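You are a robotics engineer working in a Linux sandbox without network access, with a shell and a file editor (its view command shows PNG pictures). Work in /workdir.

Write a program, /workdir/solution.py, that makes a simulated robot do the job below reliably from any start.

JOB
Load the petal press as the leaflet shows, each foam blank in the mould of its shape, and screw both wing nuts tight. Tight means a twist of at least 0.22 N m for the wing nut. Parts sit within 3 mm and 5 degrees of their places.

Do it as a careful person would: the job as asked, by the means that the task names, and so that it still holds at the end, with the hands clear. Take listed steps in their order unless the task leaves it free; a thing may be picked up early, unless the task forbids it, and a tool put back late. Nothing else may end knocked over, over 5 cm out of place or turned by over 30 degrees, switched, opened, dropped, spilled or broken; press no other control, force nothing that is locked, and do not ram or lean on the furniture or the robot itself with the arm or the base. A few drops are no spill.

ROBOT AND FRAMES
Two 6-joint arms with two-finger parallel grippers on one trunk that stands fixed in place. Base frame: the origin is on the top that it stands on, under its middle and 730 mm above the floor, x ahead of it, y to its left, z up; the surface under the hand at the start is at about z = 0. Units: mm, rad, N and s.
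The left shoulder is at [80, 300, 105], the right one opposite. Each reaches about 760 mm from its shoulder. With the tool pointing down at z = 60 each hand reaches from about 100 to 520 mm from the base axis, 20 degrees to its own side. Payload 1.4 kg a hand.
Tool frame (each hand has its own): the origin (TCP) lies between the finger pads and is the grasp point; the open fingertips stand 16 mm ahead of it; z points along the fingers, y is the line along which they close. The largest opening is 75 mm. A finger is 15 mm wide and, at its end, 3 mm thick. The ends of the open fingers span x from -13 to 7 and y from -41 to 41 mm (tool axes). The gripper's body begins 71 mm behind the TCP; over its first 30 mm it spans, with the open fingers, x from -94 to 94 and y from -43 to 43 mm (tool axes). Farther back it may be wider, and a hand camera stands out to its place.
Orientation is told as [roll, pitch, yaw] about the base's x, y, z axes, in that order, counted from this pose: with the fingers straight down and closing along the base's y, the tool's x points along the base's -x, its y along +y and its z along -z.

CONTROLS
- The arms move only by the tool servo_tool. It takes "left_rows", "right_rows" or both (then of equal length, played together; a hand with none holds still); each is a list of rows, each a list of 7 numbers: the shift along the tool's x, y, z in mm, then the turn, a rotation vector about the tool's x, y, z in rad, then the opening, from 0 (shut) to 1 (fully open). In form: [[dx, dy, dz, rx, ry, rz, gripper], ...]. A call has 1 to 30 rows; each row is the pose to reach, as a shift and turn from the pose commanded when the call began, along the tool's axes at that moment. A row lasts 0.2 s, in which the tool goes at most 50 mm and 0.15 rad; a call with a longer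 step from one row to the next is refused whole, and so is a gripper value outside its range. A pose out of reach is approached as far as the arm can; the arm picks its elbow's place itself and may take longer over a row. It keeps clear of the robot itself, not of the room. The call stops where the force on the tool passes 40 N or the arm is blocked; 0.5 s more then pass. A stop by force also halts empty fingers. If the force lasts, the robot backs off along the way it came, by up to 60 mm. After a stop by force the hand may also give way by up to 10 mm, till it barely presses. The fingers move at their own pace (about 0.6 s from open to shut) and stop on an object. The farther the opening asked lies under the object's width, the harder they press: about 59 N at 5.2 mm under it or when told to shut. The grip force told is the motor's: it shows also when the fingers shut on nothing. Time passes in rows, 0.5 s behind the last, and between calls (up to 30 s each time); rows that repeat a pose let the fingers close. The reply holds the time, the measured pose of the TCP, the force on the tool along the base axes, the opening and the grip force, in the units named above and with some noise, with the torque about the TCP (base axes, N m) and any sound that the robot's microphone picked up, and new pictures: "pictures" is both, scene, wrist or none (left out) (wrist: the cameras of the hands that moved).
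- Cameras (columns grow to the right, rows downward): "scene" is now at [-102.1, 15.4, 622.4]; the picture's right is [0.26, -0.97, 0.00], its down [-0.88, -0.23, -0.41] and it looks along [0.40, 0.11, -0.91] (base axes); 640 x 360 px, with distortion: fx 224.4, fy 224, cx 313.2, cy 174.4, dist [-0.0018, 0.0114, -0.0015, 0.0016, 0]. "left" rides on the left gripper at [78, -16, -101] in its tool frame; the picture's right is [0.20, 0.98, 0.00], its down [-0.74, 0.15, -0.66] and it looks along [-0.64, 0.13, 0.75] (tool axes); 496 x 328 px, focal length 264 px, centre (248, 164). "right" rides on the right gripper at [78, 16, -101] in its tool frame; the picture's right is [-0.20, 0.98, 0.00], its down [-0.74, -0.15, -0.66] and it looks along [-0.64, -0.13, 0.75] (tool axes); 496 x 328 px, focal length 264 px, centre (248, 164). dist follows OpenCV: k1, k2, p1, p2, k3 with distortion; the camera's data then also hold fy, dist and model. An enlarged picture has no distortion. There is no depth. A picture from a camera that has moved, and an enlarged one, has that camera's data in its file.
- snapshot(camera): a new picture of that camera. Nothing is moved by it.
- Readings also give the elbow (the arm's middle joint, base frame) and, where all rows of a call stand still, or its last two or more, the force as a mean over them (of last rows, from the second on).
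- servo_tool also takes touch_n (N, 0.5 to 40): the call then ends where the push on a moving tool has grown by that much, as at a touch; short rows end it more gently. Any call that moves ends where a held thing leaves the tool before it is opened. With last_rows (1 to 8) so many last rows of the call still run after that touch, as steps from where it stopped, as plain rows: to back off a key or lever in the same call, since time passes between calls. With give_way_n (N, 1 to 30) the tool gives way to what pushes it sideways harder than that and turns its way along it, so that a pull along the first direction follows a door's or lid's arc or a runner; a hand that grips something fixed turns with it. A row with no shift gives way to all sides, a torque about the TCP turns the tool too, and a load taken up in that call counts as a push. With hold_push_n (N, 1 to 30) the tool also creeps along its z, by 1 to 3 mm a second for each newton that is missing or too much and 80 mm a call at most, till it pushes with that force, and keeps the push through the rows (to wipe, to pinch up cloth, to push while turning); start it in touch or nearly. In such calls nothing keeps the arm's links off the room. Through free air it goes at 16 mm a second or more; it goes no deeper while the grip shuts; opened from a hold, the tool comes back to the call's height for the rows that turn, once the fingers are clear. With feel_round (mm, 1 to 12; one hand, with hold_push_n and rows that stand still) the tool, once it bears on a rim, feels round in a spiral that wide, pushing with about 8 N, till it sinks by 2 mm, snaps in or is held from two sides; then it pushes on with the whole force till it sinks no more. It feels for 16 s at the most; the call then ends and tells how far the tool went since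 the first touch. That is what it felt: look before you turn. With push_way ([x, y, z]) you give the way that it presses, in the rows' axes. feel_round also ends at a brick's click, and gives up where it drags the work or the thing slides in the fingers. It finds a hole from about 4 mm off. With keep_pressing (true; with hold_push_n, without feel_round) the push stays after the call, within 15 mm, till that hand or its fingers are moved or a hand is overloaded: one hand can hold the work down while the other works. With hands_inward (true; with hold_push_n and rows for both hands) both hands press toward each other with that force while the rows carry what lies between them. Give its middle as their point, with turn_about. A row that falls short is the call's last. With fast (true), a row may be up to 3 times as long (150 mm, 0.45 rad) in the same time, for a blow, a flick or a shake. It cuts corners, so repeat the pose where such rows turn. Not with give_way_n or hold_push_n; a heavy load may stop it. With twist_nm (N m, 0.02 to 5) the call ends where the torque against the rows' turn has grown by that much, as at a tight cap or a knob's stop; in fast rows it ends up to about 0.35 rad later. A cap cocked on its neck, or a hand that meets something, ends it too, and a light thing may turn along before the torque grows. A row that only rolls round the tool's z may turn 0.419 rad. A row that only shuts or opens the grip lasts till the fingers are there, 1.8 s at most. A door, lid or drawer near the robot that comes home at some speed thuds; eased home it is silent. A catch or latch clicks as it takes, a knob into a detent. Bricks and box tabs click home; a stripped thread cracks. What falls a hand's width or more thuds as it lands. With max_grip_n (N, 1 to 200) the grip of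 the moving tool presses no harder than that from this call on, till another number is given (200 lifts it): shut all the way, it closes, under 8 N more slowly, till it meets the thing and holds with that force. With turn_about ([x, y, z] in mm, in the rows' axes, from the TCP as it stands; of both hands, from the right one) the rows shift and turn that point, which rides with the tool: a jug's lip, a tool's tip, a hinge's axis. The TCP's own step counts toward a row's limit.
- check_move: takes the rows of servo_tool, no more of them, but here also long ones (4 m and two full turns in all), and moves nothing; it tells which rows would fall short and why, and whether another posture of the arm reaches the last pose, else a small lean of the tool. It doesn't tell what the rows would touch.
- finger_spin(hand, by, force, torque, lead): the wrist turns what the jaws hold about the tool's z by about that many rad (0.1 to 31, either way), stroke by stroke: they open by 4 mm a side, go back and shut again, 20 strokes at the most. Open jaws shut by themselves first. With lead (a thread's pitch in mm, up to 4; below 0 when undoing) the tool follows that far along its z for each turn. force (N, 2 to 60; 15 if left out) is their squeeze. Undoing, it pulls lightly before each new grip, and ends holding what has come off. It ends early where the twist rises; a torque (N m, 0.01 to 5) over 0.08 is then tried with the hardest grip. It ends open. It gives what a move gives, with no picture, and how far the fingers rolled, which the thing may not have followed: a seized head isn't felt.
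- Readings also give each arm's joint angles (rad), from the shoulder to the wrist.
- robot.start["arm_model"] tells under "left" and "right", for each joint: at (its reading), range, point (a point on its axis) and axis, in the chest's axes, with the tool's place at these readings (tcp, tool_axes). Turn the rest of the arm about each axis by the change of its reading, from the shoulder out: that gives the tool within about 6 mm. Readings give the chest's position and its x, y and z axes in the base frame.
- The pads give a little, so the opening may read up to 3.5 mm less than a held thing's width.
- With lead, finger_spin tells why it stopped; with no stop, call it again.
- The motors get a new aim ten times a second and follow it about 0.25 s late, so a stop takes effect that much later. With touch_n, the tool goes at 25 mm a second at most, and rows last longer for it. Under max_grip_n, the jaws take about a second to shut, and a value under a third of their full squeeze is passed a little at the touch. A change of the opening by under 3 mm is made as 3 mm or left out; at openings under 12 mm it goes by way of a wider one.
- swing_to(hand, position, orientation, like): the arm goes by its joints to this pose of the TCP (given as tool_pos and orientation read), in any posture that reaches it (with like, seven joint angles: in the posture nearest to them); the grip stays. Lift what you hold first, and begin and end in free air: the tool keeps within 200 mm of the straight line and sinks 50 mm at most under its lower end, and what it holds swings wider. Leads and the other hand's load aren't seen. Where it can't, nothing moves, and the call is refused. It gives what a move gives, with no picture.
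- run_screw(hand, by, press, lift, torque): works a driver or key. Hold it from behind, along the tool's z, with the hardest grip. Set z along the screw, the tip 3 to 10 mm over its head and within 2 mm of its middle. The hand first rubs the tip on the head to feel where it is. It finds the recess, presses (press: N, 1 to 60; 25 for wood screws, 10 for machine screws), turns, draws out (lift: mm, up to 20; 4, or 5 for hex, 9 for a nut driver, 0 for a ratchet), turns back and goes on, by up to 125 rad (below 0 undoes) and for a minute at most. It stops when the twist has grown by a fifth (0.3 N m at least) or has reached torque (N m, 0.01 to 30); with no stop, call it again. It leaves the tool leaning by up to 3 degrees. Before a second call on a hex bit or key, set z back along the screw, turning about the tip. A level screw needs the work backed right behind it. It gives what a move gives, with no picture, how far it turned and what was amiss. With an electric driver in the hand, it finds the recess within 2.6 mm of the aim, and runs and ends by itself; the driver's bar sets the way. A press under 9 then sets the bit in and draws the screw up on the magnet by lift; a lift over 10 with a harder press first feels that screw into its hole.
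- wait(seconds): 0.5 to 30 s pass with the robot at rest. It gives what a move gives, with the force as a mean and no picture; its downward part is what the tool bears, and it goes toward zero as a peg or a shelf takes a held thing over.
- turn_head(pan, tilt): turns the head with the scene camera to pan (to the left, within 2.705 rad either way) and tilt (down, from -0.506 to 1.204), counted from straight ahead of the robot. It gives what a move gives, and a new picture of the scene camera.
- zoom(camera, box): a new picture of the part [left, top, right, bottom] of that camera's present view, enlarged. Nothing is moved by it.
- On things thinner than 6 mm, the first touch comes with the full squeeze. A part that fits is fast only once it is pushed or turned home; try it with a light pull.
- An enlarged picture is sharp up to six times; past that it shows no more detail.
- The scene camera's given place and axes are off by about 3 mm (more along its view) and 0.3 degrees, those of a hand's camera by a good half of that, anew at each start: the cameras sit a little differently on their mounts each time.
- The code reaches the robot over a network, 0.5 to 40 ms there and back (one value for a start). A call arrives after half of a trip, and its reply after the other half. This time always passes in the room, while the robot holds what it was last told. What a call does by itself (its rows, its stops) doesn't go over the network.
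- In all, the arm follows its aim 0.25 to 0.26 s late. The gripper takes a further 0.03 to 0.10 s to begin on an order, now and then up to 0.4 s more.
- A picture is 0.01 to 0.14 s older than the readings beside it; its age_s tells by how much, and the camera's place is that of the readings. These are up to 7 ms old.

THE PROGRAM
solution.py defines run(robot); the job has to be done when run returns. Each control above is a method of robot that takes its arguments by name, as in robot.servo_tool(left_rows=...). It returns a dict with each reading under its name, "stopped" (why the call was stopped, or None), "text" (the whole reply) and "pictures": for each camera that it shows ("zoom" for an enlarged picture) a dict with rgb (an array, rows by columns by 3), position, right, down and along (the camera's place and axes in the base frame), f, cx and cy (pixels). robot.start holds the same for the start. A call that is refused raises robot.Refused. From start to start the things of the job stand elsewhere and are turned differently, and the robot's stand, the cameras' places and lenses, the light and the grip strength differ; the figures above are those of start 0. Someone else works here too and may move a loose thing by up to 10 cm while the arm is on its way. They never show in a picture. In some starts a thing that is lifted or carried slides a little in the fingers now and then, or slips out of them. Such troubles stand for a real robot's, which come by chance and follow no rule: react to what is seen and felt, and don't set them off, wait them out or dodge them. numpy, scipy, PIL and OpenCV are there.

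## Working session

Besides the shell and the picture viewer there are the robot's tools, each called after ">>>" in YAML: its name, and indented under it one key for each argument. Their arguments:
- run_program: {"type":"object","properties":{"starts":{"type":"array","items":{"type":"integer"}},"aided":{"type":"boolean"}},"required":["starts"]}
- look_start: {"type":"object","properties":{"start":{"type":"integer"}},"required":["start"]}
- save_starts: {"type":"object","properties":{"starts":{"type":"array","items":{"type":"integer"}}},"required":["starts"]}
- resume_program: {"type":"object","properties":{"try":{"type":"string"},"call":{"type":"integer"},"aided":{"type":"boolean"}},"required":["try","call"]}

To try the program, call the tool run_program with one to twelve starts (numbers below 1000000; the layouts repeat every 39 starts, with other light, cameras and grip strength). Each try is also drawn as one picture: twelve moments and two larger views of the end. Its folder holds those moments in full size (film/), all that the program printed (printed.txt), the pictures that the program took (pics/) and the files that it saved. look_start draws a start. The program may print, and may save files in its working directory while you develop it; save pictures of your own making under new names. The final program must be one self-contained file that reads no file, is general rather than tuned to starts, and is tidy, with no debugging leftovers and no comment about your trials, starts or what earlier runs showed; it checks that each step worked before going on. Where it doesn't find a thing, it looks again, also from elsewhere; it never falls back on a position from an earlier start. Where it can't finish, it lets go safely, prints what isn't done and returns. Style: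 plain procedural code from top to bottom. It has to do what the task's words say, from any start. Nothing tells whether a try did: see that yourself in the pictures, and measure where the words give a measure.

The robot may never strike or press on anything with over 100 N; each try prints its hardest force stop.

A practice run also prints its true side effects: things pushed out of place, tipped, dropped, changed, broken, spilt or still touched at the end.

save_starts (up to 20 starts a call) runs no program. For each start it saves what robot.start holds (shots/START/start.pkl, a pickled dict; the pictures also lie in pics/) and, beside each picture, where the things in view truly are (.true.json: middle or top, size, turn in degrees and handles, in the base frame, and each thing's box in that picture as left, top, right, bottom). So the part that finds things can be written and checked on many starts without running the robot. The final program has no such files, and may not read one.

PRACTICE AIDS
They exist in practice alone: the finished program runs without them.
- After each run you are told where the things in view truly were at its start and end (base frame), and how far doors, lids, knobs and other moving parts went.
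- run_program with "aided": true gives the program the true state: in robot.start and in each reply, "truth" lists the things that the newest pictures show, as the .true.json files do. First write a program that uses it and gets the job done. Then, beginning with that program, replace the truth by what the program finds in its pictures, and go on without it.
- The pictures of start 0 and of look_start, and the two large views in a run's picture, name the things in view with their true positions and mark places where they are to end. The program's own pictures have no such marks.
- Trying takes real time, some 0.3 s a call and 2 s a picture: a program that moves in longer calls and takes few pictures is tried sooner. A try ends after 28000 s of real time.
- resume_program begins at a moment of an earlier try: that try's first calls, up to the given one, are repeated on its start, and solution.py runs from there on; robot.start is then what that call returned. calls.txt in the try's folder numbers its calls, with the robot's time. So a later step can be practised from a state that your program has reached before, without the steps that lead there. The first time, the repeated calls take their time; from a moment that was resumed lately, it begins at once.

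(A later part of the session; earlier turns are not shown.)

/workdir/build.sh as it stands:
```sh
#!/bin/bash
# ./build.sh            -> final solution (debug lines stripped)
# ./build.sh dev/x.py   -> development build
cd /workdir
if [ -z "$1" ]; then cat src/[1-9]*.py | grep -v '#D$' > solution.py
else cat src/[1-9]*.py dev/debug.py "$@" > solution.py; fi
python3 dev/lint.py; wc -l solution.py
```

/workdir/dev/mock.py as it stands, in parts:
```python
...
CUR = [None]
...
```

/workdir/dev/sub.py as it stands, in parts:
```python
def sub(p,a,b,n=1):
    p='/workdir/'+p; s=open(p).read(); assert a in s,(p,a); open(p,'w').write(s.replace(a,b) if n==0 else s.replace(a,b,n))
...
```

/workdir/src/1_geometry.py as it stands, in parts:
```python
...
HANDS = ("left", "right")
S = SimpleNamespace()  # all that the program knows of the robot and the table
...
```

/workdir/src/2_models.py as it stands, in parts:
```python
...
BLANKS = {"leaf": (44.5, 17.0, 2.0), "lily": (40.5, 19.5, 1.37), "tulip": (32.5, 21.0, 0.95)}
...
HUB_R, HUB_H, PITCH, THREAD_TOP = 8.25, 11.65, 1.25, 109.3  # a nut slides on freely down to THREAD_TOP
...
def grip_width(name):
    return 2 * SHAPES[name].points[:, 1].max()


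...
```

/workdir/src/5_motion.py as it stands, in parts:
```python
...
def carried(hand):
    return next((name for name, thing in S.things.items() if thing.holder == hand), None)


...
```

```bash
cd /workdir && cat src/8_job.py src/9_run.py
```

```text
# ---------------------------------------------------------------- loading the press

def in_press(name):
    """A thing's pose in the frame of the press's base."""
    return inv(thing_pose("base")) @ thing_pose(name)


def doubt_between(name, target, reach):
    """How uncertain it is where a thing stands over a target, at this distance from its middle."""
    J = pose_jacobian(lambda x: inv(thing_pose(target, x)) @ thing_pose(name, x), name, target)
    return np.sqrt(np.diag(J @ S.P @ J.T) @ (1, 1, 0, 0, 0, reach ** 2))


def look_at_press(hand, name, *others):
    """Measures the held thing and the press in one picture, and by the head too if the hand sees little."""
    loosen(name, spread(0.3, 0.1, 0.3, 0.2, 0.5, 0.2))
    view = snapshot(hand)
    if not observe(view, name) and not look_at_load(hand, name):
        raise Setback(f"the {name} doesn't show in the fingers")
    seen = [observe(view, each) for each in ("base", *others)]
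    if False in seen and True not in seen:
        raise Setback("the press isn't where it was") if not find_press(hand) else Setback("the press has been moved")
    print("   doubt", doubt_between(name, "base", 70)); show_rel(name, "base")  #D
    if kind_of(name) == "plate":
        view = zoom("scene", apply(thing_pose(name), SHAPES[name].points * (1.1, 1.5, -3)))
        observe(view, name, 0.65)
        observe(view, "base", 0.65)
        print("   doubt", doubt_between(name, "base", 70)); show_rel(name, "base")  #D


def find_press(hand):
    """Looks for the press round where it was, with this hand's camera and then with the head's."""
    loosen("base", spread(30, 30, 0, 0, 0, 5))
    if look(hand, "base"):
        return True
    loosen("base", spread(40, 40, 0, 0, 0, 5))
    for each in HANDS:
        park(each)
    return observe(zoom("scene", apply(thing_pose("base"), SHAPES["base"].points * (2, 3, 1))), "base")


def hold_over(hand, name, target, seat, gap, reach):
    """Brings a held thing gap mm over its seat on the target, so that sinking will bring it there.
    reach is how far from the thing's middle its fit matters."""
    tolerance = spread(0.5, 0.5, 2, 1.5, 1.5, min(0.5 / reach / DEG, 8))
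    for _ in range(4):
        point = held_pose(name)[:3, 3]
        goal = pose((0, 0, gap) - sinking_drift(hand, point, gap)) @ thing_pose(target) @ seat @ inv(held_pose(name))
        align(hand, goal, point, tolerance)
        look_at_press(hand, name, *{target} - {"base"})
        off = between(thing_pose(target) @ seat, thing_pose(name))
        off[:3] += (thing_pose(target) @ seat)[:3, :3].T @ sinking_drift(hand, point, off[2])
        print("   off", fmt(off))  #D
        if norm(off[:2]) + reach * abs(off[5]) < 0.85:
            break


def bring_to_press(hand, name, seat):
    """Carries a thing to a little above the studs, beside its seat where it would hide them."""
    top = shift(z=STUD_TOP - seat[2, 3]) @ seat
    aside = np.array([0, -3 * MOUNT[hand][1, 3], 0]) * (kind_of(name) == "plate")
    approach(hand, shift(z=4) @ thing_pose("base") @ top @ inv(held_pose(name)), 18, aside, -1.3 * aside)
    look_at_press(hand, name)
    return top


def slide_on(hand, name, seat):
    """Threads a held thing on the studs and lowers it to its seat, given in the base's frame."""
    top, plate = bring_to_press(hand, name, seat), kind_of(name) == "plate"
    for attempt in range(5):
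        straight(hand, shift(z=10) @ thing_pose("base") @ top @ inv(held_pose(name)), 20, hold=0)
        straight(hand, shift(z=5) @ thing_pose("base") @ top @ inv(held_pose(name)))
        hold_over(hand, name, "base", top, 5, STUD_X if plate else 1)
        sink(hand, in_press(name)[2, 3] - STUD_TOP + (10 if plate else 8))
        loosen(name, spread(1, 0.2, 1, 0.5, 3, 0.3))
        loosen("base", spread(0.3, 0.3, 0, 0, 0, 0.2))
        look_at_press(hand, name)
        show_rel(name, "base")  #D
        if apply(in_press(name), np.array([(-STUD_X, 0, 0), (STUD_X, 0, 0)]) * plate)[:, 2].max() < STUD_TOP - 3:
            break
    else:
        raise Setback(f"the {name} won't go on the studs")
    goal = thing_pose("base") @ seat @ inv(held_pose(name))
    if in_press(name)[2, 3] > seat[2, 3] + 12:
        straight(hand, shift(z=6) @ goal, 10, learn=False)
    straight(hand, shift(z=-1.5) @ goal, 4, learn=False)
    show_rel(name, "base")  #D
    release(hand, name, spread(0.5, 0.5, 1, 1, 1, 0.5), "base")
    set_thing(name, seat, spread(0.7, 0.7, 3, 1, 1, 0.5 if plate else 10), "base")
    loosen("base", spread(2, 2, 0, 0, 0, 1))
    rise(hand, max(STUD_TOP + 10 - seat[2, 3], 30))
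    view = snapshot(hand)
    observe(view, "base")
    seen = observe(view, name)
    show_rel(name, "base")  #D
    return seen


def lay_in(hand, name, mould, seat):
    """Lays a held blank in the mould's hollow; seat is its pose on the top of the mould, in the base's frame."""
    bring_to_press(hand, name, seat)
    over = turn(z=np.pi * (np.cos(heading(inv(in_press(mould)) @ seat)) < 0)) @ shift(z=PLATE_H)
    approach(hand, thing_pose(mould) @ over @ inv(held_pose(name)), 30)
    look_at_press(hand, name, mould)
    straight(hand, shift(z=6) @ thing_pose(mould) @ over @ inv(held_pose(name)), 8)
    hold_over(hand, name, mould, over @ shift(z=2), 4, 0.6 * BLANKS[name][0])
    sink(hand, 5)
    look_at_press(hand, name, mould)
    show_rel(name, mould)  #D
    release(hand, name, spread(1, 1, 3, 2, 2, 2), "base")
    S.things[name].anchor = shift(z=-4) @ S.things[name].anchor
    rise(hand, 30)
    view = snapshot(hand)
    observe(view, mould)
    seen = observe(view, name)
    show_rel(name, mould)  #D
    return seen


def load(name, seat, mould=None):
    """Fetches a thing and puts it in the press."""
    base, kind = thing_pose("base"), kind_of(name)
    seats = [base @ seat @ turn(z=yaw * DEG) for yaw in range(0, 180, 15 if kind == "nut" else 180)]
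    over_studs = STUD_TOP + 8 - seat[2, 3]
    hand, place = fetch(name, seats, (6, 30) if mould else (6 * (kind == "washer"), over_studs / 2, over_studs))
    seat = inv(base) @ place
    return lay_in(hand, name, mould, seat) if mould else slide_on(hand, name, seat)


# ---------------------------------------------------------------- screwing a nut down

FORK_GAP, FORK_PLAY, FORK_LIFT = 23, 40 * DEG, 22  # the fingers stand on both sides of the hub and push the wings


def fork_frame(fork):
    """The tool's axes at the nut's middle, leaning outward, before the roll."""
    centre = apply(thing_pose(fork.nut), (0, 0, 12))
    return pose(centre, (0, 0, np.arctan2(*(centre - ARM_FOOT[fork.hand])[1::-1]))) @ turn(y=-fork.lean) @ DOWN


def fork_pose(fork, roll, lift=0):
    return shift(z=lift) @ fork_frame(fork) @ turn(z=roll) @ turn(y=-fork.dip) @ shift(4, 0, 8 - FINGERTIP)


def fork_roll(fork, across):
    """The roll at which the fingers stand apart along this direction."""
    x, y = np.linalg.solve(fork_frame(fork)[:2, :2], across[:2])
    return np.arctan2(-x, y)


def plan_fork(name):
    """The hand that can best turn a nut, how it leans, how it dips its camera, and its first and last roll."""
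    best, fork = np.inf, None
    for hand, lean, dip, span, middle in product(HANDS, range(-10, 31, 5), (0, 8, 16), (208, 196), (0, -4, 4, -8, 8)):
        cost = abs(lean) / 5 + dip / 8 + (208 - span) / 4
        option = SimpleNamespace(nut=name, hand=hand, lean=lean * DEG, dip=dip * DEG,
                                 first=(middle - span / 2) * DEG, last=(middle + span / 2) * DEG)
        rolls = np.linspace(option.first, option.last, 9)
        cost += strain(hand, [fork_pose(option, roll, lift) for lift in (FORK_LIFT, -7) for roll in rolls], FORK_GAP, []) if cost < best else 0
        if cost < best:
            best, fork = cost, option
    print("   fork", round(best, 1), fork and (fork.hand, np.array([fork.lean, fork.dip, fork.first, fork.last]) / DEG))  #D
    if fork is None:
        raise Setback(f"the {name} is out of reach")
    return fork


def press_home(fork):
    """Turns on in small steps and measures the twist. True once it is well above what counts as tight."""
    hand, first = fork.hand, fork_roll(fork, tool_pose(fork.hand)[:3, 1])
    for roll in np.arange(first + 3 * DEG, min(first + 35 * DEG, fork.last + 6 * DEG), 1.5 * DEG):
        if not drive(hand, [joints_for(hand, fork_pose(fork, roll))], hold=3, learn=False):
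            return False
        print(f"   twist {roll / DEG:.0f} {forces(hand)}")  #D
        if S.reply[hand + "_wrist_torque"][2] > 2.1 * TIGHT and S.reply[hand + "_gripper_force"] > 5:
            return True
    return False


def screw(name):
    """Runs a nut down in half turns, lifting the fork over its wings to go back, and makes it tight."""
    fork = plan_fork(name)
    hand = fork.hand
    S.arms[hand].grip = FORK_GAP / FULL_OPENING

    def sweep(start, end, lift, step, **options):
        rolls = np.linspace(start, end, 2 + int(abs(end - start) / step))
        return drive(hand, [joints_for(hand, fork_pose(fork, roll, lift)) for roll in rolls], 1, **options)

    for stroke in range(24):
        earliest = fork.first - 30 * DEG
        wings = (fork_roll(fork, thing_pose(name)[:3, 0]) - earliest) % np.pi + earliest
        start = max(wings, fork.first)
        if stroke == 0:
            travel(hand, joints_for(hand, fork_pose(fork, start, FORK_LIFT)))
            look(hand, name, "base")
        else:
            sweep(fork_roll(fork, tool_pose(hand)[:3, 1]), start, FORK_LIFT, 0.135)
        straight(hand, fork_pose(fork, start), 8, learn=False)
        tight = not sweep(start, fork.last, 0, 0.09, twist_nm=0.2) and press_home(fork)
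        end = fork_roll(fork, tool_pose(hand)[:3, 1])
        sweep(end, end - 20 * DEG, 0, 0.12)
        straight(hand, fork_pose(fork, end - 20 * DEG, FORK_LIFT), 12, learn=False)
        turned = max(end - FORK_PLAY - wings, 0)
        turn_anchor(name, turn(z=-turned))
        S.things[name].anchor = shift(z=-PITCH * turned / (2 * np.pi)) @ S.things[name].anchor
        loosen(name, spread(0.2, 0.2, 0.3, 0.3, 0.3, 10))
        loosen("base", spread(0.3, 0.3, 0, 0, 0, 0.2))
        if not look(hand, name, "base"):
            loosen(name, spread(1, 1, 2, 0, 0, 45))
            look(hand, name)
        print(f"   stroke {stroke} wings {wings / DEG:.0f} end {end / DEG:.0f} z {in_press(name)[2, 3]:.1f} tight {tight}")  #D
        if tight:
            return True
    return False




# ---------------------------------------------------------------- the job

def begin(robot):
    """Finds the kit and learns the errors of both arms."""
    S.robot, S.reply = robot, robot.start
    start_arms()
    start_filter()
    S.lenses = {hand: as_view(hand, robot.start["pictures"][hand]) for hand in HANDS}
    S.lenses["scene"] = as_view("scene", take_reply(robot.turn_head(pan=0.15, tilt=1.05))["pictures"]["scene"])
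    charts = maps_from_everywhere()
    first = next(charts)[0]
    for name in SHAPES:
        recognise(first, "scene", name)
    note_surroundings(first)
    for hand in HANDS:
        calibrate(hand, "base", 4)
    find(*(name for name in SHAPES if name not in S.things))


def steps():
    """The leaflet's steps: each thing with its seat in the base's frame and, for a blank, its mould."""
    level = BASE_H
    for colour, blank in LAYERS:
        yield colour + " mould", shift(z=level), None
        yield blank, shift(z=level + PLATE_H), colour + " mould"
        yield colour + " cover", shift(z=level + PLATE_H), None
        level += 2 * PLATE_H
    yield "bar", shift(z=level), None
    far = max((-STUD_X, STUD_X), key=lambda x: norm(apply(thing_pose("base"), (x, 0, 0)) - ARM_FOOT["left"]))
    for kind, height in (("washer", level + BAR_H), ("nut", THREAD_TOP)):
        yield kind + " 1", shift(far, 0, height), None
        yield kind + " 2", shift(-far, 0, height), None


def persist(step, name, *details):
    """Does a step with a thing, beginning it again after each setback."""
    for tries_left in range(7, -1, -1):
        try:
            if name not in S.things and not find(name):
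                raise Setback(f"the {name} isn't to be found")
            return step(name, *details)
        except Setback as setback:
            print("! setback:", setback)  #D
            if not tries_left:
                raise


def run(robot):
    begin(robot)
    for name, seat, mould in steps():
        checkpoint(name.replace(" ", "_"))  #D
        print("STEP", name)  #D
        persist(load, name, seat, mould)
        if kind_of(name) == "nut":
            persist(screw, name)
    for hand in HANDS:
        park(hand)
```

```bash
cd /workdir && cat dev/mock.py dev/mockall.sh dev/r0.py dev/debug.py dev/resume.sh dev/pr.sh dev/sub.py dev/lint.py dev/load.py
```

```text
"""Kinematic mock: python3 dev/mock.py 0,1,2 [seed]  -- runs the planner on known layouts."""
import sys, json, time as _t
ARGS = sys.argv[1:]
exec(open('/workdir/dev/load.py').read())
import builtins
LINES = []
def print(*a): LINES.append(' '.join(str(x) for x in a))
FRICTION[:] = 0; BACKLASH[:] = 0; SAG[:] = 0

def layout(n):
    L = {}
    for f in glob.glob(f'/workdir/shots/{n}/pics/*.true.json'):
        for t in json.load(open(f))['things']: L[(t['name'], tuple(t['centre']))] = t
    L = list(L.values())
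    get = lambda name: [t for t in L if t['name'] == name]
    leaf, lily = get('leaf blank')[0], get('lily blank')[0]
    if not get('tulip blank'):
        L.append(dict(leaf, name='tulip blank', centre=list(2 * np.array(leaf['centre']) - lily['centre'])))
    boards = get('parts board')
    if not any(b['centre'][1] > 250 for b in boards):
        boards.append(dict(centre=list(apply(pose(leaf['centre'], (0, 0, leaf['yaw'] * DEG)), (-100, 0, 0))), yaw=leaf['yaw']))
    if not any(b['centre'][1] < 250 for b in boards):
        w = np.mean([t['centre'] for t in get('washer')], axis=0)
        boards.append(dict(centre=list(w + (60, -99, 0)), yaw=-90))
    return L, boards

def setup(n, seed=None):
    L, boards = layout(n)
    S.arms = {h: SimpleNamespace(q=PARKED.copy(), aim=PARKED.copy(), grip=1.0, opening=75.0, lag={-1: np.zeros(6), 1: np.zeros(6)}, boost=np.zeros(6), slack=np.zeros(6)) for h in HANDS}
    S.pedestals = {}; S.fixtures = [(MAST, pose())] + [(PILLAR, pose(f)) for f in ARM_FOOT.values()]
    start_filter(); DBG.all_truth = L; truth_things(None)
    for name, t in DBG.named.items():
        if name.startswith('nut'):
            S.things[name].anchor = pose(t['centre'], (0, 0, t['yaw'] * DEG)) @ shift(z=-0.5) @ turn(x=np.pi / 2) @ shift(z=-11) @ turn(z=np.pi / 2)
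    if seed is not None:
        rng = np.random.default_rng(seed * 100 + n)
        for h in HANDS: S.x[S.slot[h + ' zeros']] = rng.normal(size=6) * np.array([0.5, 0.5, 0.5, 3, 1.5, 2]) * DEG; S.x[S.slot[h + ' foot']] = rng.normal(size=3) * (8, 4, 3)
    S.fixtures.append((LEAFLET, pose((526, thing_pose('base')[1, 3] - 20, 0))))
    S.ground = np.zeros(GRID.shape[:2])
    for b in boards:
        p = apply(inv(pose(b['centre'], (0, 0, b['yaw'] * DEG))), GRID)
        S.ground[(np.abs(p[..., 0]) < 155) & (np.abs(p[..., 1]) < 160)] = 6
    S.ground[norm(GRID[..., :2]) < 62] = np.nan
    for f in ARM_FOOT.values(): S.ground[(np.abs(GRID[..., 0] - f[0]) < 45) & (np.abs(GRID[..., 1] - f[1]) < 105)] = np.nan
    for name in S.things:
        near = outside(SHAPES[name], apply(inv(thing_pose(name)), GRID.reshape(-1, 3))) < 6
        S.ground[near.reshape(S.ground.shape)] = np.nan
        if kind_of(name) in ("blank", "washer"):
            S.pedestals[name] = (shape([prism(0.6 * SHAPES[name].solids[0].corners[:, :2], -PEDESTAL_H, 0, 6)]), thing_pose(name))
    S.reply = {h + '_gripper_force': 0 for h in HANDS}

def send(hand, aims, **o):
    arm = S.arms[hand]
    if (np.array(aims) < JOINT_LOW - 0.003).any() or (np.array(aims) > JOINT_HIGH + 0.003).any(): print('   LIMIT', hand, sys._getframe(3).f_code.co_name, np.array(aims)[-1] / DEG)
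    arm.q = arm.aim = np.clip(aims[-1], JOINT_LOW, JOINT_HIGH)
    arm.opening = arm.grip * 75 if arm.grip or sys._getframe(2).f_code.co_name != 'take' and not carried(hand) else grip_width(CUR[0]) * (0.8 if CUR[0] in BLANKS else 1)
    return True
def pulse(hand, change): return send(hand, [S.arms[hand].q + change])
def observe(*a, **k): return True
def snapshot(*a): return None
def zoom(*a): return None
def find(name):
    hand = min(HANDS, key=lambda each: norm(thing_pose(name)[:3, 3] - ARM_FOOT[each])); T = thing_pose(name)
    s = min((-1, 1), key=lambda s: norm(apply(T, (50 * s, 0, 0)) - ARM_FOOT[hand]))
    side = np.sign(apply(inv(T), ARM_FOOT[hand])[1])
    S.things[name].anchor = T @ shift(-45 * s) @ turn(z=s * side * 22 * DEG) @ shift(45 * s); print('   LIMIT drawn'); park(hand)
    return True
def screw(name): plan_fork(name); return True
CUR = [None]
def mock_run(n, seed=None):
    setup(n, seed); LINES.clear(); out = []
    for name, seat, mould in steps():
        CUR[0] = name; t0 = _t.process_time(); first = len(LINES); note = ''
        try:
            load(name, seat, mould)
            if kind_of(name) == 'nut': screw(name)
        except Setback as e:
            note = ' FAIL ' + str(e); set_thing(name, seat, spread(1, 1, 1, 1, 1, 1), 'base')
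        ls = LINES[first:]
        plans = [l.split('ways from')[1].replace(' direct', '').replace(' relay', '') for l in ls if l.startswith('   plan')]
        cost = max([min(float(v) for v in p.split(',')[1:]) for p in plans] or [0])
        margins = [float(l.split('margin=')[1].split()[0]) for l in ls if 'margin=' in l]
        least = min([float(l.split('least')[1].split()[0]) for l in ls if 'margin=' in l] or [30])
        bad = [l.strip() for l in ls if 'LIMIT' in l]
        dt = _t.process_time() - t0
        if note or cost > 22 or least < 3 or min(margins or [0]) < -6 or bad or dt > 25 or VERBOSE:
            out.append(f"  {name}:{';'.join(plans)} m={min(margins or [0]):.0f} least={least:.0f} {dt:.0f}s {bad[:1] or ''}{note}")
    return out
VERBOSE = 'v' in ARGS
if ARGS and ARGS[0][0].isdigit():
    for n in map(int, ARGS[0].split(',')):
        out = mock_run(n, int(ARGS[1]) if len(ARGS) > 1 and ARGS[1].isdigit() else None)
        builtins.print(f'layout {n}' + '\n'.join([''] + out), flush=True)
        if 'log' in ARGS: builtins.print('\n'.join(LINES))
#!/bin/bash
cd /workdir; export OMP_NUM_THREADS=1
(python3 dev/mock.py 0,1,2,3,4,5,6,7,8,9 $@ > /tmp/m1.txt 2>&1 & python3 dev/mock.py 10,11,12,13,14,15,16,17,18,19 $@ > /tmp/m2.txt 2>&1; wait)
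cat /tmp/m1.txt /tmp/m2.txt | awk '/^layout/{l=$2;next}{print l, $0}' | cut -c1-190


def checkpoint(tag):
    state = {k: v for k, v in vars(S).items() if k not in ("robot",)}
    state["reply"] = {k: v for k, v in S.reply.items() if k != "pictures"}
    pickle.dump((state, vars(DBG)), open(f"{tag}.pkl", "wb"))
    print("CHECKPOINT", tag, "time", S.reply["time_s"], "call", getattr(S.robot, "count", 0))


class Counter:
    def __init__(self, robot, count=0):
        self._r, self.count, self.Refused, self.start = robot, count, robot.Refused, robot.start
    def __getattr__(self, name):
        f = getattr(self._r, name)
        def call(**k):
            self.count += 1
            r = f(**k)
            for line in r["text"].split("\n"):
                if "sound" in line or "heard" in line: print("   SOUND", line)
            if name == "snapshot":
                for t in r.get("truth") or []:
                    key = (t["name"], tuple(t["centre"]), t["yaw"], t["tilt"])
                    if key not in DBG.truth and DBG.truth.get("on"): print("   TRUTH", *key)
                    DBG.truth[key] = 1
            return r
        return call


real_run, real_begin = run, begin


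def begin(robot):
    real_begin(robot)
    DBG.truth["on"] = 1
    for hand in HANDS: show_state(hand)


def run(robot):
    try:
        real_run(Counter(robot))
    except Setback as e:
        print("! SETBACK", e)


# ================================================================ development helpers
import pickle, time
np.set_printoptions(precision=2, suppress=True, linewidth=200)
DBG = SimpleNamespace(n=0, save=True, truth={})


def fmt(d):
    return np.r_[d[:3], d[3:] / DEG]


def debug_fit(view, name, body, Z, found, chi):
    DBG.n += 1
    ok = hasattr(found, "d")
    print(f"   fit#{DBG.n} {view.camera} {name}: " + (f"q={found.quality:.2f} n={found.count} chi={chi:.1f} d={fmt(found.d)}" if ok else "not in view"))
    if not DBG.save:
        return
    im = cv2.resize(view.rgb, None, fx=2, fy=2, interpolation=cv2.INTER_CUBIC)
    bl = blockers_for(view, name)
    for T, col in ((Z, (255, 0, 255)),) + (((nudge(Z, found.d), (0, 255, 0)),) if ok else ()):
        E, _ = visible_edges(view, body, T, bl)
        for u, v in project(view, apply(T, E[:, :3])) * 2:
            im[int(v) - 1:int(v) + 1, int(u) - 1:int(u) + 1] = col
    cv2.imwrite(f"fit{DBG.n:03d}_{name.replace(' ', '_')}.jpg", im[..., ::-1], [1, 85])


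def dev_start(robot):
    S.robot, S.reply = robot, robot.start
    start_arms()
    start_filter()
    S.lenses = {c: as_view(c, robot.start["pictures"][c]) for c in robot.start["pictures"]}


def truth_things(robot, noise=1.0):
    """Things from the practice truth, as a survey would give them."""
    rng = np.random.default_rng(0)
    seen = {}
    for t in DBG.all_truth:
        seen[(t["name"], tuple(t["centre"]))] = t
    L = list(seen.values())
    def of(n, key): return sorted([t for t in L if t["name"] == n], key=key)
    named = {"base": of("press base", lambda t: 0)[0], "bar": of("clamp bar", lambda t: 0)[0]}
    for n in BLANKS:
        if of(n + " blank", lambda t: 0): named[n] = of(n + " blank", lambda t: 0)[0]
    named.update(zip(("teal mould", "blue mould", "orange mould"), of("petal mould", lambda t: t["centre"][0])))
    named.update(zip(("teal cover", "orange cover", "blue cover"), of("mould cover", lambda t: t["centre"][0])))
    named.update(zip(("washer 1", "washer 2"), of("washer", lambda t: -t["centre"][1])))
    named.update(zip(("nut 1", "nut 2"), of("wing nut", lambda t: -t["centre"][1])))
    DBG.named = named
    for n, t in named.items():
        T = pose(t["centre"], (0, 0, t["yaw"] * DEG))
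        sig = spread(2, 2, 2, 4, 4, 2)
        if n.startswith("nut"):
            T = T @ turn(x=np.pi / 2) @ shift(z=-11) @ turn(z=np.pi / 2); sig = spread(2, 2, 2, 5, 3, 12)
        else:
            T = T @ shift(z=-t["size"][2] / 2)
        if n == "base": sig = spread(2, 2, 0.2, 0.05, 0.05, 1)
        set_thing(n, T, sig)


def gather_truth(reply):
    DBG.all_truth = getattr(DBG, "all_truth", []) + list(reply.get("truth") or [])


def show_truth(reply, *words):
    for t in reply.get("truth") or []:
        if any(w in t["name"] for w in words):
            print("   TRUTH", {k: v for k, v in t.items() if k not in ("box", "size")})


def show_state(hand):
    sd = np.sqrt(np.diag(S.P))
    for key in (hand + " zeros", hand + " sag"):
        print("  ", key, S.x[S.slot[key]] / DEG, "+-", sd[S.slot[key]] / DEG)
    print("   foot", S.x[S.slot[hand + " foot"]], "+-", sd[S.slot[hand + " foot"]])
    for key in (hand + " mount", "scene"):
        print("  ", key, fmt(S.x[S.slot[key]]), "+-", fmt(sd[S.slot[key]]))


def show_thing(name):
    T = thing_pose(name); sd = np.sqrt(np.diag(S.P))[S.slot[name]]
    print("   THING", name, T[:3, 3], "yaw", round(heading(T) / DEG, 1), "z-axis", T[:3, 2], "+-", fmt(sd))


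import builtins
LOG = open("log.txt", "w") if __name__ != "offline" else None


def print(*a):
    if LOG is None:
        return builtins.print(*a)
    builtins.print(*a, file=LOG, flush=True)
    if a and isinstance(a[0], str) and a[0].startswith("!"):
        builtins.print(*a)


def show_rel(a, b):
    D = inv(thing_pose(b)) @ thing_pose(a)
    if D[0, 0] < 0: D = D @ turn(z=np.pi)
    print(f"   REL {a} on {b}", fmt(between(pose(), D)))


def dev_setup(robot, hands=("left",)):
    dev_start(robot)
    gather_truth(robot.start)
    for hand in HANDS:
        travel(hand, PARKED)
    r = take_reply(robot.turn_head(pan=0.15, tilt=1.05))
    gather_truth(r)
    S.lenses["scene"] = as_view("scene", r["pictures"]["scene"])
    truth_things(robot)
    for n in S.things:
        observe(zoom("scene", apply(thing_pose(n), SHAPES[n].points)), n)


def checkpoint(tag):
    state = {k: v for k, v in vars(S).items() if k not in ("robot",)}
    def plain(v):
        if isinstance(v, SimpleNamespace): return v
        return v
    state["reply"] = {k: v for k, v in S.reply.items() if k != "pictures"}
    pickle.dump((state, vars(DBG)), open(f"{tag}.pkl", "wb"))
    print("CHECKPOINT", tag, "time", S.reply["time_s"])


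def restore(robot, path):
    state, dbg = pickle.load(open(path, "rb"))
    vars(S).update(state); vars(DBG).update(dbg); S.robot = robot


def forces(hand="left"):
    r = S.reply
    return f"t={r['time_s']:.0f} F={np.array(r[hand + '_contact_force'])} M={np.array(r[hand + '_wrist_torque'])} w={r[hand + '_width']} g={r[hand + '_gripper_force']}"
#!/bin/bash
# dev/resume.sh RUNPREFIX STEP [LASTSTEP] -> builds a solution that resumes at a checkpoint; prints try and call
cd /workdir
d=$(ls -d runs/$1* | head -1); tag=${2// /_}
call=$(grep "CHECKPOINT $tag " $d/log.txt | head -1 | awk '{print $NF}')
cat > /tmp/resume.py <<P


real_steps = steps


def begin(robot):
    restore(robot, "/workdir/$d/$tag.pkl")
    robot.count = $call


def steps():
    names = [s[0] for s in real_steps()]
    return list(real_steps())[names.index("$2"):names.index("${3:-nut 2}") + 1]
P
./build.sh dev/r0.py /tmp/resume.py $4
echo "try=$d call=$call"
#!/bin/bash
# print filtered log.txt of runs matching prefix
for d in /workdir/runs/$1*; do echo "== $d"; grep -E "${2:-.}" $d/log.txt | cut -c1-${3:-170}; done
def sub(p,a,b,n=1):
    p='/workdir/'+p; s=open(p).read(); assert a in s,(p,a); open(p,'w').write(s.replace(a,b) if n==0 else s.replace(a,b,n))
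def redef(p,name,new):
    """replace a top-level function"""
    import re
    p='/workdir/'+p; s=open(p).read(); m=re.search(r'^def '+name+r'\(.*?(?=^\S|\Z)',s.replace('\n\n\n','\n\n\n'),re.S|re.M)
    i=s.index('\ndef '+name+'(')+1; j=s.index('\n\n\n',i)
    open(p,'w').write(s[:i]+new.strip('\n')+s[j:])
import ast,builtins,symtable,sys
src=open('/workdir/solution.py').read()
top=symtable.symtable(src,'s','exec')
defined={s.get_name() for s in top.get_symbols() if s.is_assigned() or s.is_imported() or s.is_namespace()}|set(dir(builtins))
used=set()
def walk(t):
    for s in t.get_symbols():
        if s.is_referenced() and (s.is_global() or t is top):
            used.add(s.get_name())
            if s.get_name() not in defined: print('UNDEFINED',s.get_name(),'in',t.get_name())
    for c in t.get_children(): walk(c)
walk(top)
if len(sys.argv)>1: print('unused:',sorted(defined-used-set(dir(builtins))))
import glob
__name__='offline'
exec(''.join(open(f).read() for f in sorted(glob.glob('/workdir/src/[1-9]*.py')))+open('/workdir/dev/debug.py').read())
import sys; sys.path.insert(0,'/workdir'); sys.path.insert(0,'/workdir/dev')
from mont import mont
```

View /workdir/start0/pics/000_scene.png

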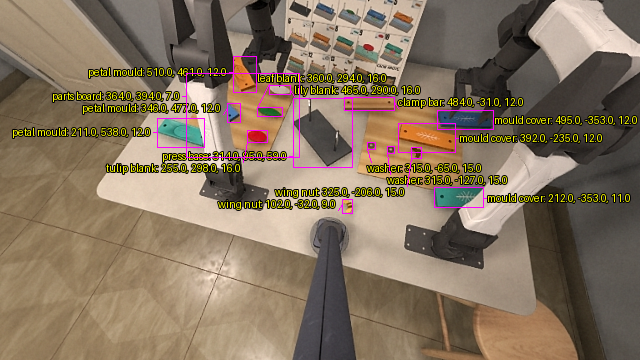

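```bash
cd /workdir && cp -r src bak/src_0400 && python3 - <<'E'
import sys; sys.path.insert(0,'dev')
from sub import *
sub('dev/mock.py','slack=np.zeros(6)) for h in HANDS}','slack=np.zeros(6), holding=0.0) for h in HANDS}; S.mishaps = []')
sub('dev/mock.py',"""    arm.opening = arm.grip * 75 if arm.grip or sys._getframe(2).f_code.co_name != 'take' and not carried(hand) else grip_width(CUR[0]) * (0.8 if CUR[0] in BLANKS else 1)
""","""    if arm.grip or sys._getframe(2).f_code.co_name != 'take' and not carried(hand): arm.opening = arm.grip * 75
    elif not carried(hand): arm.opening = HUB_H if abs(sys._getframe(2).f_locals['grasp'][2, 1]) > 0.7 else grip_width(CUR[0]) * (0.8 if CUR[0] in BLANKS else 1)
""")
E
./build.sh dev/r0.py && time python3 dev/mock.py 4 1 v log 2>&1 | grep -v -E "try|align|doubt|REL|off " | tail -70 | cut -c1-180
```

```text
1962 solution.py
   plan teal mould: 35 ways from 3.2, direct 1.8, relay inf
   travel left legs=1 checks=1 margin=-0 least 22 ends 23 22
   plan tulip: 9 ways from 3.0, direct 3.0, relay inf
   way left [  0.  -0. -13.   0.   0.   0.]
   travel left legs=2 checks=9 margin=-0 least 27 ends 26 30
   gripped tulip: 33.6 of 42.0, 0 N
   held [ 0.13  0.01 -0.04  0.04  0.37  0.  ]
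   plan tulip: 9 ways from 3.0, direct 1.6, relay inf
   travel left legs=2 checks=3 margin=-0 least 29 ends 24 30
   travel left legs=1 checks=1 margin=-0 least 30 ends 30 29
   plan teal cover: 38 ways from 3.2, direct 3.3, relay inf
   way left [ 33.33   0.   -18.4   -0.   -12.    -0.  ]
   travel left legs=2 checks=13 margin=-0 least 25 ends 30 30
   gripped teal cover: 56.0 of 56.0, 0 N
   held [-0.01 -0.   -0.02 -0.   -0.03  0.  ]
   plan teal cover: 38 ways from 3.2, direct 2.4, relay inf
   travel left legs=2 checks=3 margin=-0 least 22 ends 25 22
   plan bar: 41 ways from 6.5, direct 6.5, relay inf
   way left [ 40.    0.  -17.5   0.    0.    0. ]
   travel left legs=2 checks=5 margin=-0 least 18 ends 17 30
   gripped bar: 48.0 of 48.0, 0 N
   held [-0.01  0.   -0.02  0.01 -0.02  0.  ]
   plan bar: 41 ways from 6.5, direct 3.5, relay inf
   travel left legs=2 checks=3 margin=-0 least 22 ends 25 22
   plan washer 1: 9 ways from 3.4, direct 3.4, relay inf
   way left [  0.  -0. -13.   0.   0.   0.]
   travel left legs=2 checks=7 margin=-0 least 26 ends 26 30
   gripped washer 1: 24.0 of 24.0, 0 N
   held [ 0.01  0.   -0.02  0.02  0.24  0.  ]
   plan washer 1: 9 ways from 3.4, direct 1.9, relay inf
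   travel left legs=3 checks=21 margin=-0 least 22 ends 25 22
   plan washer 2: 8 ways from 4.5, direct 4.5, relay inf
   way left [  0.  -0. -13.   0.   0.   0.]
   travel left legs=2 checks=3 margin=-0 least 14 ends 14 30
   gripped washer 2: 24.0 of 24.0, 0 N
   held [-0.19  0.01 -0.02  0.03  0.12  0.  ]
   plan washer 2: 8 ways from 4.5, direct 2.5, relay inf
   travel left legs=2 checks=5 margin=-0 least 28 ends 25 22
   plan nut 1: 9 ways from 0.7, direct inf, relay inf
   way right [ 11.5    0.    -6.5   69.28 -69.28 -69.28]
   travel left legs=2 checks=3 margin=-0 least 14 ends 14 30
   travel right legs=1 checks=1 margin=-0 least 30 ends 30 30
   gripped nut 1: 11.7 of 39.2, 0 N
   held [-0.02  0.05  0.01  0.    0.06  0.29]
   plan nut 1: 9 ways from 0.7, direct inf, relay inf
   meeting 7.254934783534637 (array([218.99, -80.98, 163.22]), array([0.41, 0.56, 0.72]), array([  1.77,   0.  , -23.81,  -0.  , -12.  ,  -0.  ]))
   travel right legs=1 checks=1 margin=-0 least 26 ends 24 30
   travel left legs=1 checks=1 margin=-0 least 21 ends 30 21
   gripped nut 1: 39.2 of 39.2, 0 N
   travel right legs=2 checks=7 margin=-0 least 27 ends 24 30
   held [-0.01 -0.01 -0.01 -0.02  0.02  0.  ]
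   plan nut 1: 9 ways from 0.7, direct 0.6, relay inf
   travel left legs=2 checks=5 margin=-0 least 22 ends 30 22
   fork 1.3 ('left', array([   5.,    0., -112.,   96.]))
   plan nut 2: 4 ways from 1.2, direct inf, relay inf
   way right [ 11.5    0.    -6.5   69.28 -69.28 -69.28]
   travel left legs=1 checks=1 margin=-0 least 19 ends 18 30
   travel right legs=1 checks=1 margin=-0 least 30 ends 30 30
   gripped nut 2: 11.7 of 39.2, 0 N
   held [-0.05  0.15  0.04 -0.01  0.2   0.1 ]
   plan nut 2: 4 ways from 1.2, direct inf, relay inf
   meeting 7.82926842276442 (array([218.99, -80.98, 163.22]), array([0.41, 0.56, 0.72]), array([  1.77,   0.  , -23.81,  -0.  , -12.  ,  -0.  ]))
   travel right legs=1 checks=1 margin=-0 least 27 ends 24 30
   travel left legs=1 checks=1 margin=-0 least 21 ends 30 21
   gripped nut 2: 39.2 of 39.2, 0 N
   travel right legs=2 checks=7 margin=-0 least 27 ends 24 30
   held [-0.01 -0.01 -0.01 -0.02  0.02  0.  ]
   plan nut 2: 4 ways from 1.2, direct 0.9, relay inf
   travel left legs=1 checks=1 margin=-1 least 22 ends 30 21
   fork 4.2 ('left', array([  15.,    0., -104.,  104.]))
real	0m24.824s
user	0m29.875s
sys	0m0.210s
```

```bash
cd /workdir && (dev/mockall.sh 1 > /tmp/mockall.txt 2>&1 &) ; ls runs | tail -15; grep -h -E "gripped (leaf|lily|tulip)|REL (leaf|lily|tulip) on .* mould" runs/03[2-7]*/log.txt | cut -c1-120 | head -50; grep -h "held" runs/03[2-7]*/log.txt | head -30 | cut -c1-100
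```

```text
031_start18
031_start2
031_start3
031_start6
032_start7
033_start7
034_start7
035_start3
035_start7
036_start3
036_start7
037_start7
038_start7
039_start4
039_start7
   gripped leaf: 26.6 of 34.0, 6.3 N
   REL leaf on blue mould [ 0.21  0.81  9.57  1.38  0.3  -0.47]
   REL leaf on blue mould [ 0.16  0.82  5.63  1.43  0.3  -0.48]
   gripped leaf: 26.6 of 34.0, 6.6 N
   REL leaf on blue mould [-0.11 -0.69 14.55  0.29 -0.24  0.02]
   REL leaf on blue mould [-0.43 -0.15 10.05  0.48 -0.66 -0.9 ]
   gripped leaf: 26.6 of 34.0, 6.7 N
   REL leaf on blue mould [ 0.41 -0.69 16.93 -0.33  0.26 -0.54]
   REL leaf on blue mould [ 0.46  0.15 11.29 -0.52 -0.52 -0.09]
   gripped lily: 0.0 of 39.0, 41.8 N
   gripped lily: 0.0 of 39.0, 41.7 N
   gripped lily: 0.0 of 39.0, 14.9 N
   gripped lily: 0.0 of 39.0, 12.0 N
   gripped lily: 19.9 of 39.0, 3.5 N
   gripped lily: 0.0 of 39.0, 41.7 N
   gripped leaf: 26.6 of 34.0, 6.0 N
   REL leaf on blue mould [ 0.03  0.53 14.55 -0.49 -1.02 -0.35]
   REL leaf on blue mould [-2.32 -2.78 28.87  0.22  6.76 -4.19]
   gripped lily: 32.1 of 39.0, 3.7 N
   REL lily on orange mould [-0.84 -0.55 18.71 -0.37 -0.09  0.35]
   REL lily on orange mould [ 0.09 -0.42 10.96 -0.85  0.25  1.82]
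   gripped tulip: 34.4 of 42.0, 4.5 N
   REL tulip on teal mould [ 0.2   0.   17.21 -1.23 -1.43 -0.74]
   REL tulip on teal mould [ 1.09 -0.33  9.89 -1.92 -0.22  1.16]
   gripped leaf: 29.7 of 34.0, 2.8 N
   REL leaf on blue mould [ 0.6  -0.52 17.2  -0.36 -0.66 -0.3 ]
   REL leaf on blue mould [ 0.97  0.45 11.88 -0.48 -0.51 -0.26]
   held [-0.32 -0.1   0.83  0.07 -0.38  0.02]
   held [0.32 0.01 0.43 0.12 0.03 0.01]
   held [-0.25 -0.12  0.02  0.28  0.9  -0.61]
   held [-0.62 -0.12 -0.17 -0.4   0.01  0.24]
   held [-0.13 -0.13  0.06  0.23  0.29  0.35]
   held [ 0.68 -0.02 -0.29 -0.08 -0.16 -0.29]
   held [-0.64 -0.2   0.52 -0.43 -0.11  0.17]
   held [ 0.27 -0.17  1.25 -0.11  1.36 -0.31]
   held [-0.51 -0.04  0.52  0.34  0.69  0.21]
   held [ 0.08 -0.14 -0.96 -0.17  0.17  0.18]
   held [-1.22 -0.04 -1.13  0.39  0.13  0.14]
   held [-0.49 -0.07  0.3  -0.58 -0.37  0.13]
   held [ 0.43  0.04 -0.41 -0.19 -0.12 -0.47]
   held [-0.52 -0.22  0.59 -0.31 -0.2   0.25]
   held [ 1.02 -0.14  0.99  0.16  0.55 -0.32]
   held [-0.06  0.05  0.14 -0.03  1.25 -0.11]
   held [-0.91  0.46 -3.67  2.64 -0.1  -0.81]
   held [-12.57   0.37  -1.13   1.06  -0.33  -1.17]
   held [ 0.17 -0.2   0.35 -0.12  0.52 -0.21]
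   held [-0.56 -0.21 -0.27  0.61  0.38  0.15]
   held [-0.25 -0.16 -0.09  0.   -0.44  0.04]
   held [ 0.15 -0.23  2.45  0.   -0.45 -0.1 ]
   held [ 0.01  0.03  0.32  0.09  0.21 -0.34]
   held [ 0.37  0.02  0.19 -0.25 -0.76 -0.24]
   held [-1.38 -0.08  0.58 -0.19 -0.   -0.  ]
   held [ 0.53 -0.07  0.57  0.19 -0.32  0.03]
   held [ 1.71 -0.17  0.88 -0.09 -0.77 -0.06]
   STOPPED stopped in row 5 (left hand): the held thing left the tool; the commanded pose is now the
   held [ 0.56 -0.22  2.1  -2.69 -1.   16.17]
   STOPPED stopped in row 5 (left hand): the held thing left the tool; the commanded pose is now the
```

```bash
cd /workdir && sleep 200; cat /tmp/mockall.txt
```

```text
(no output)
```

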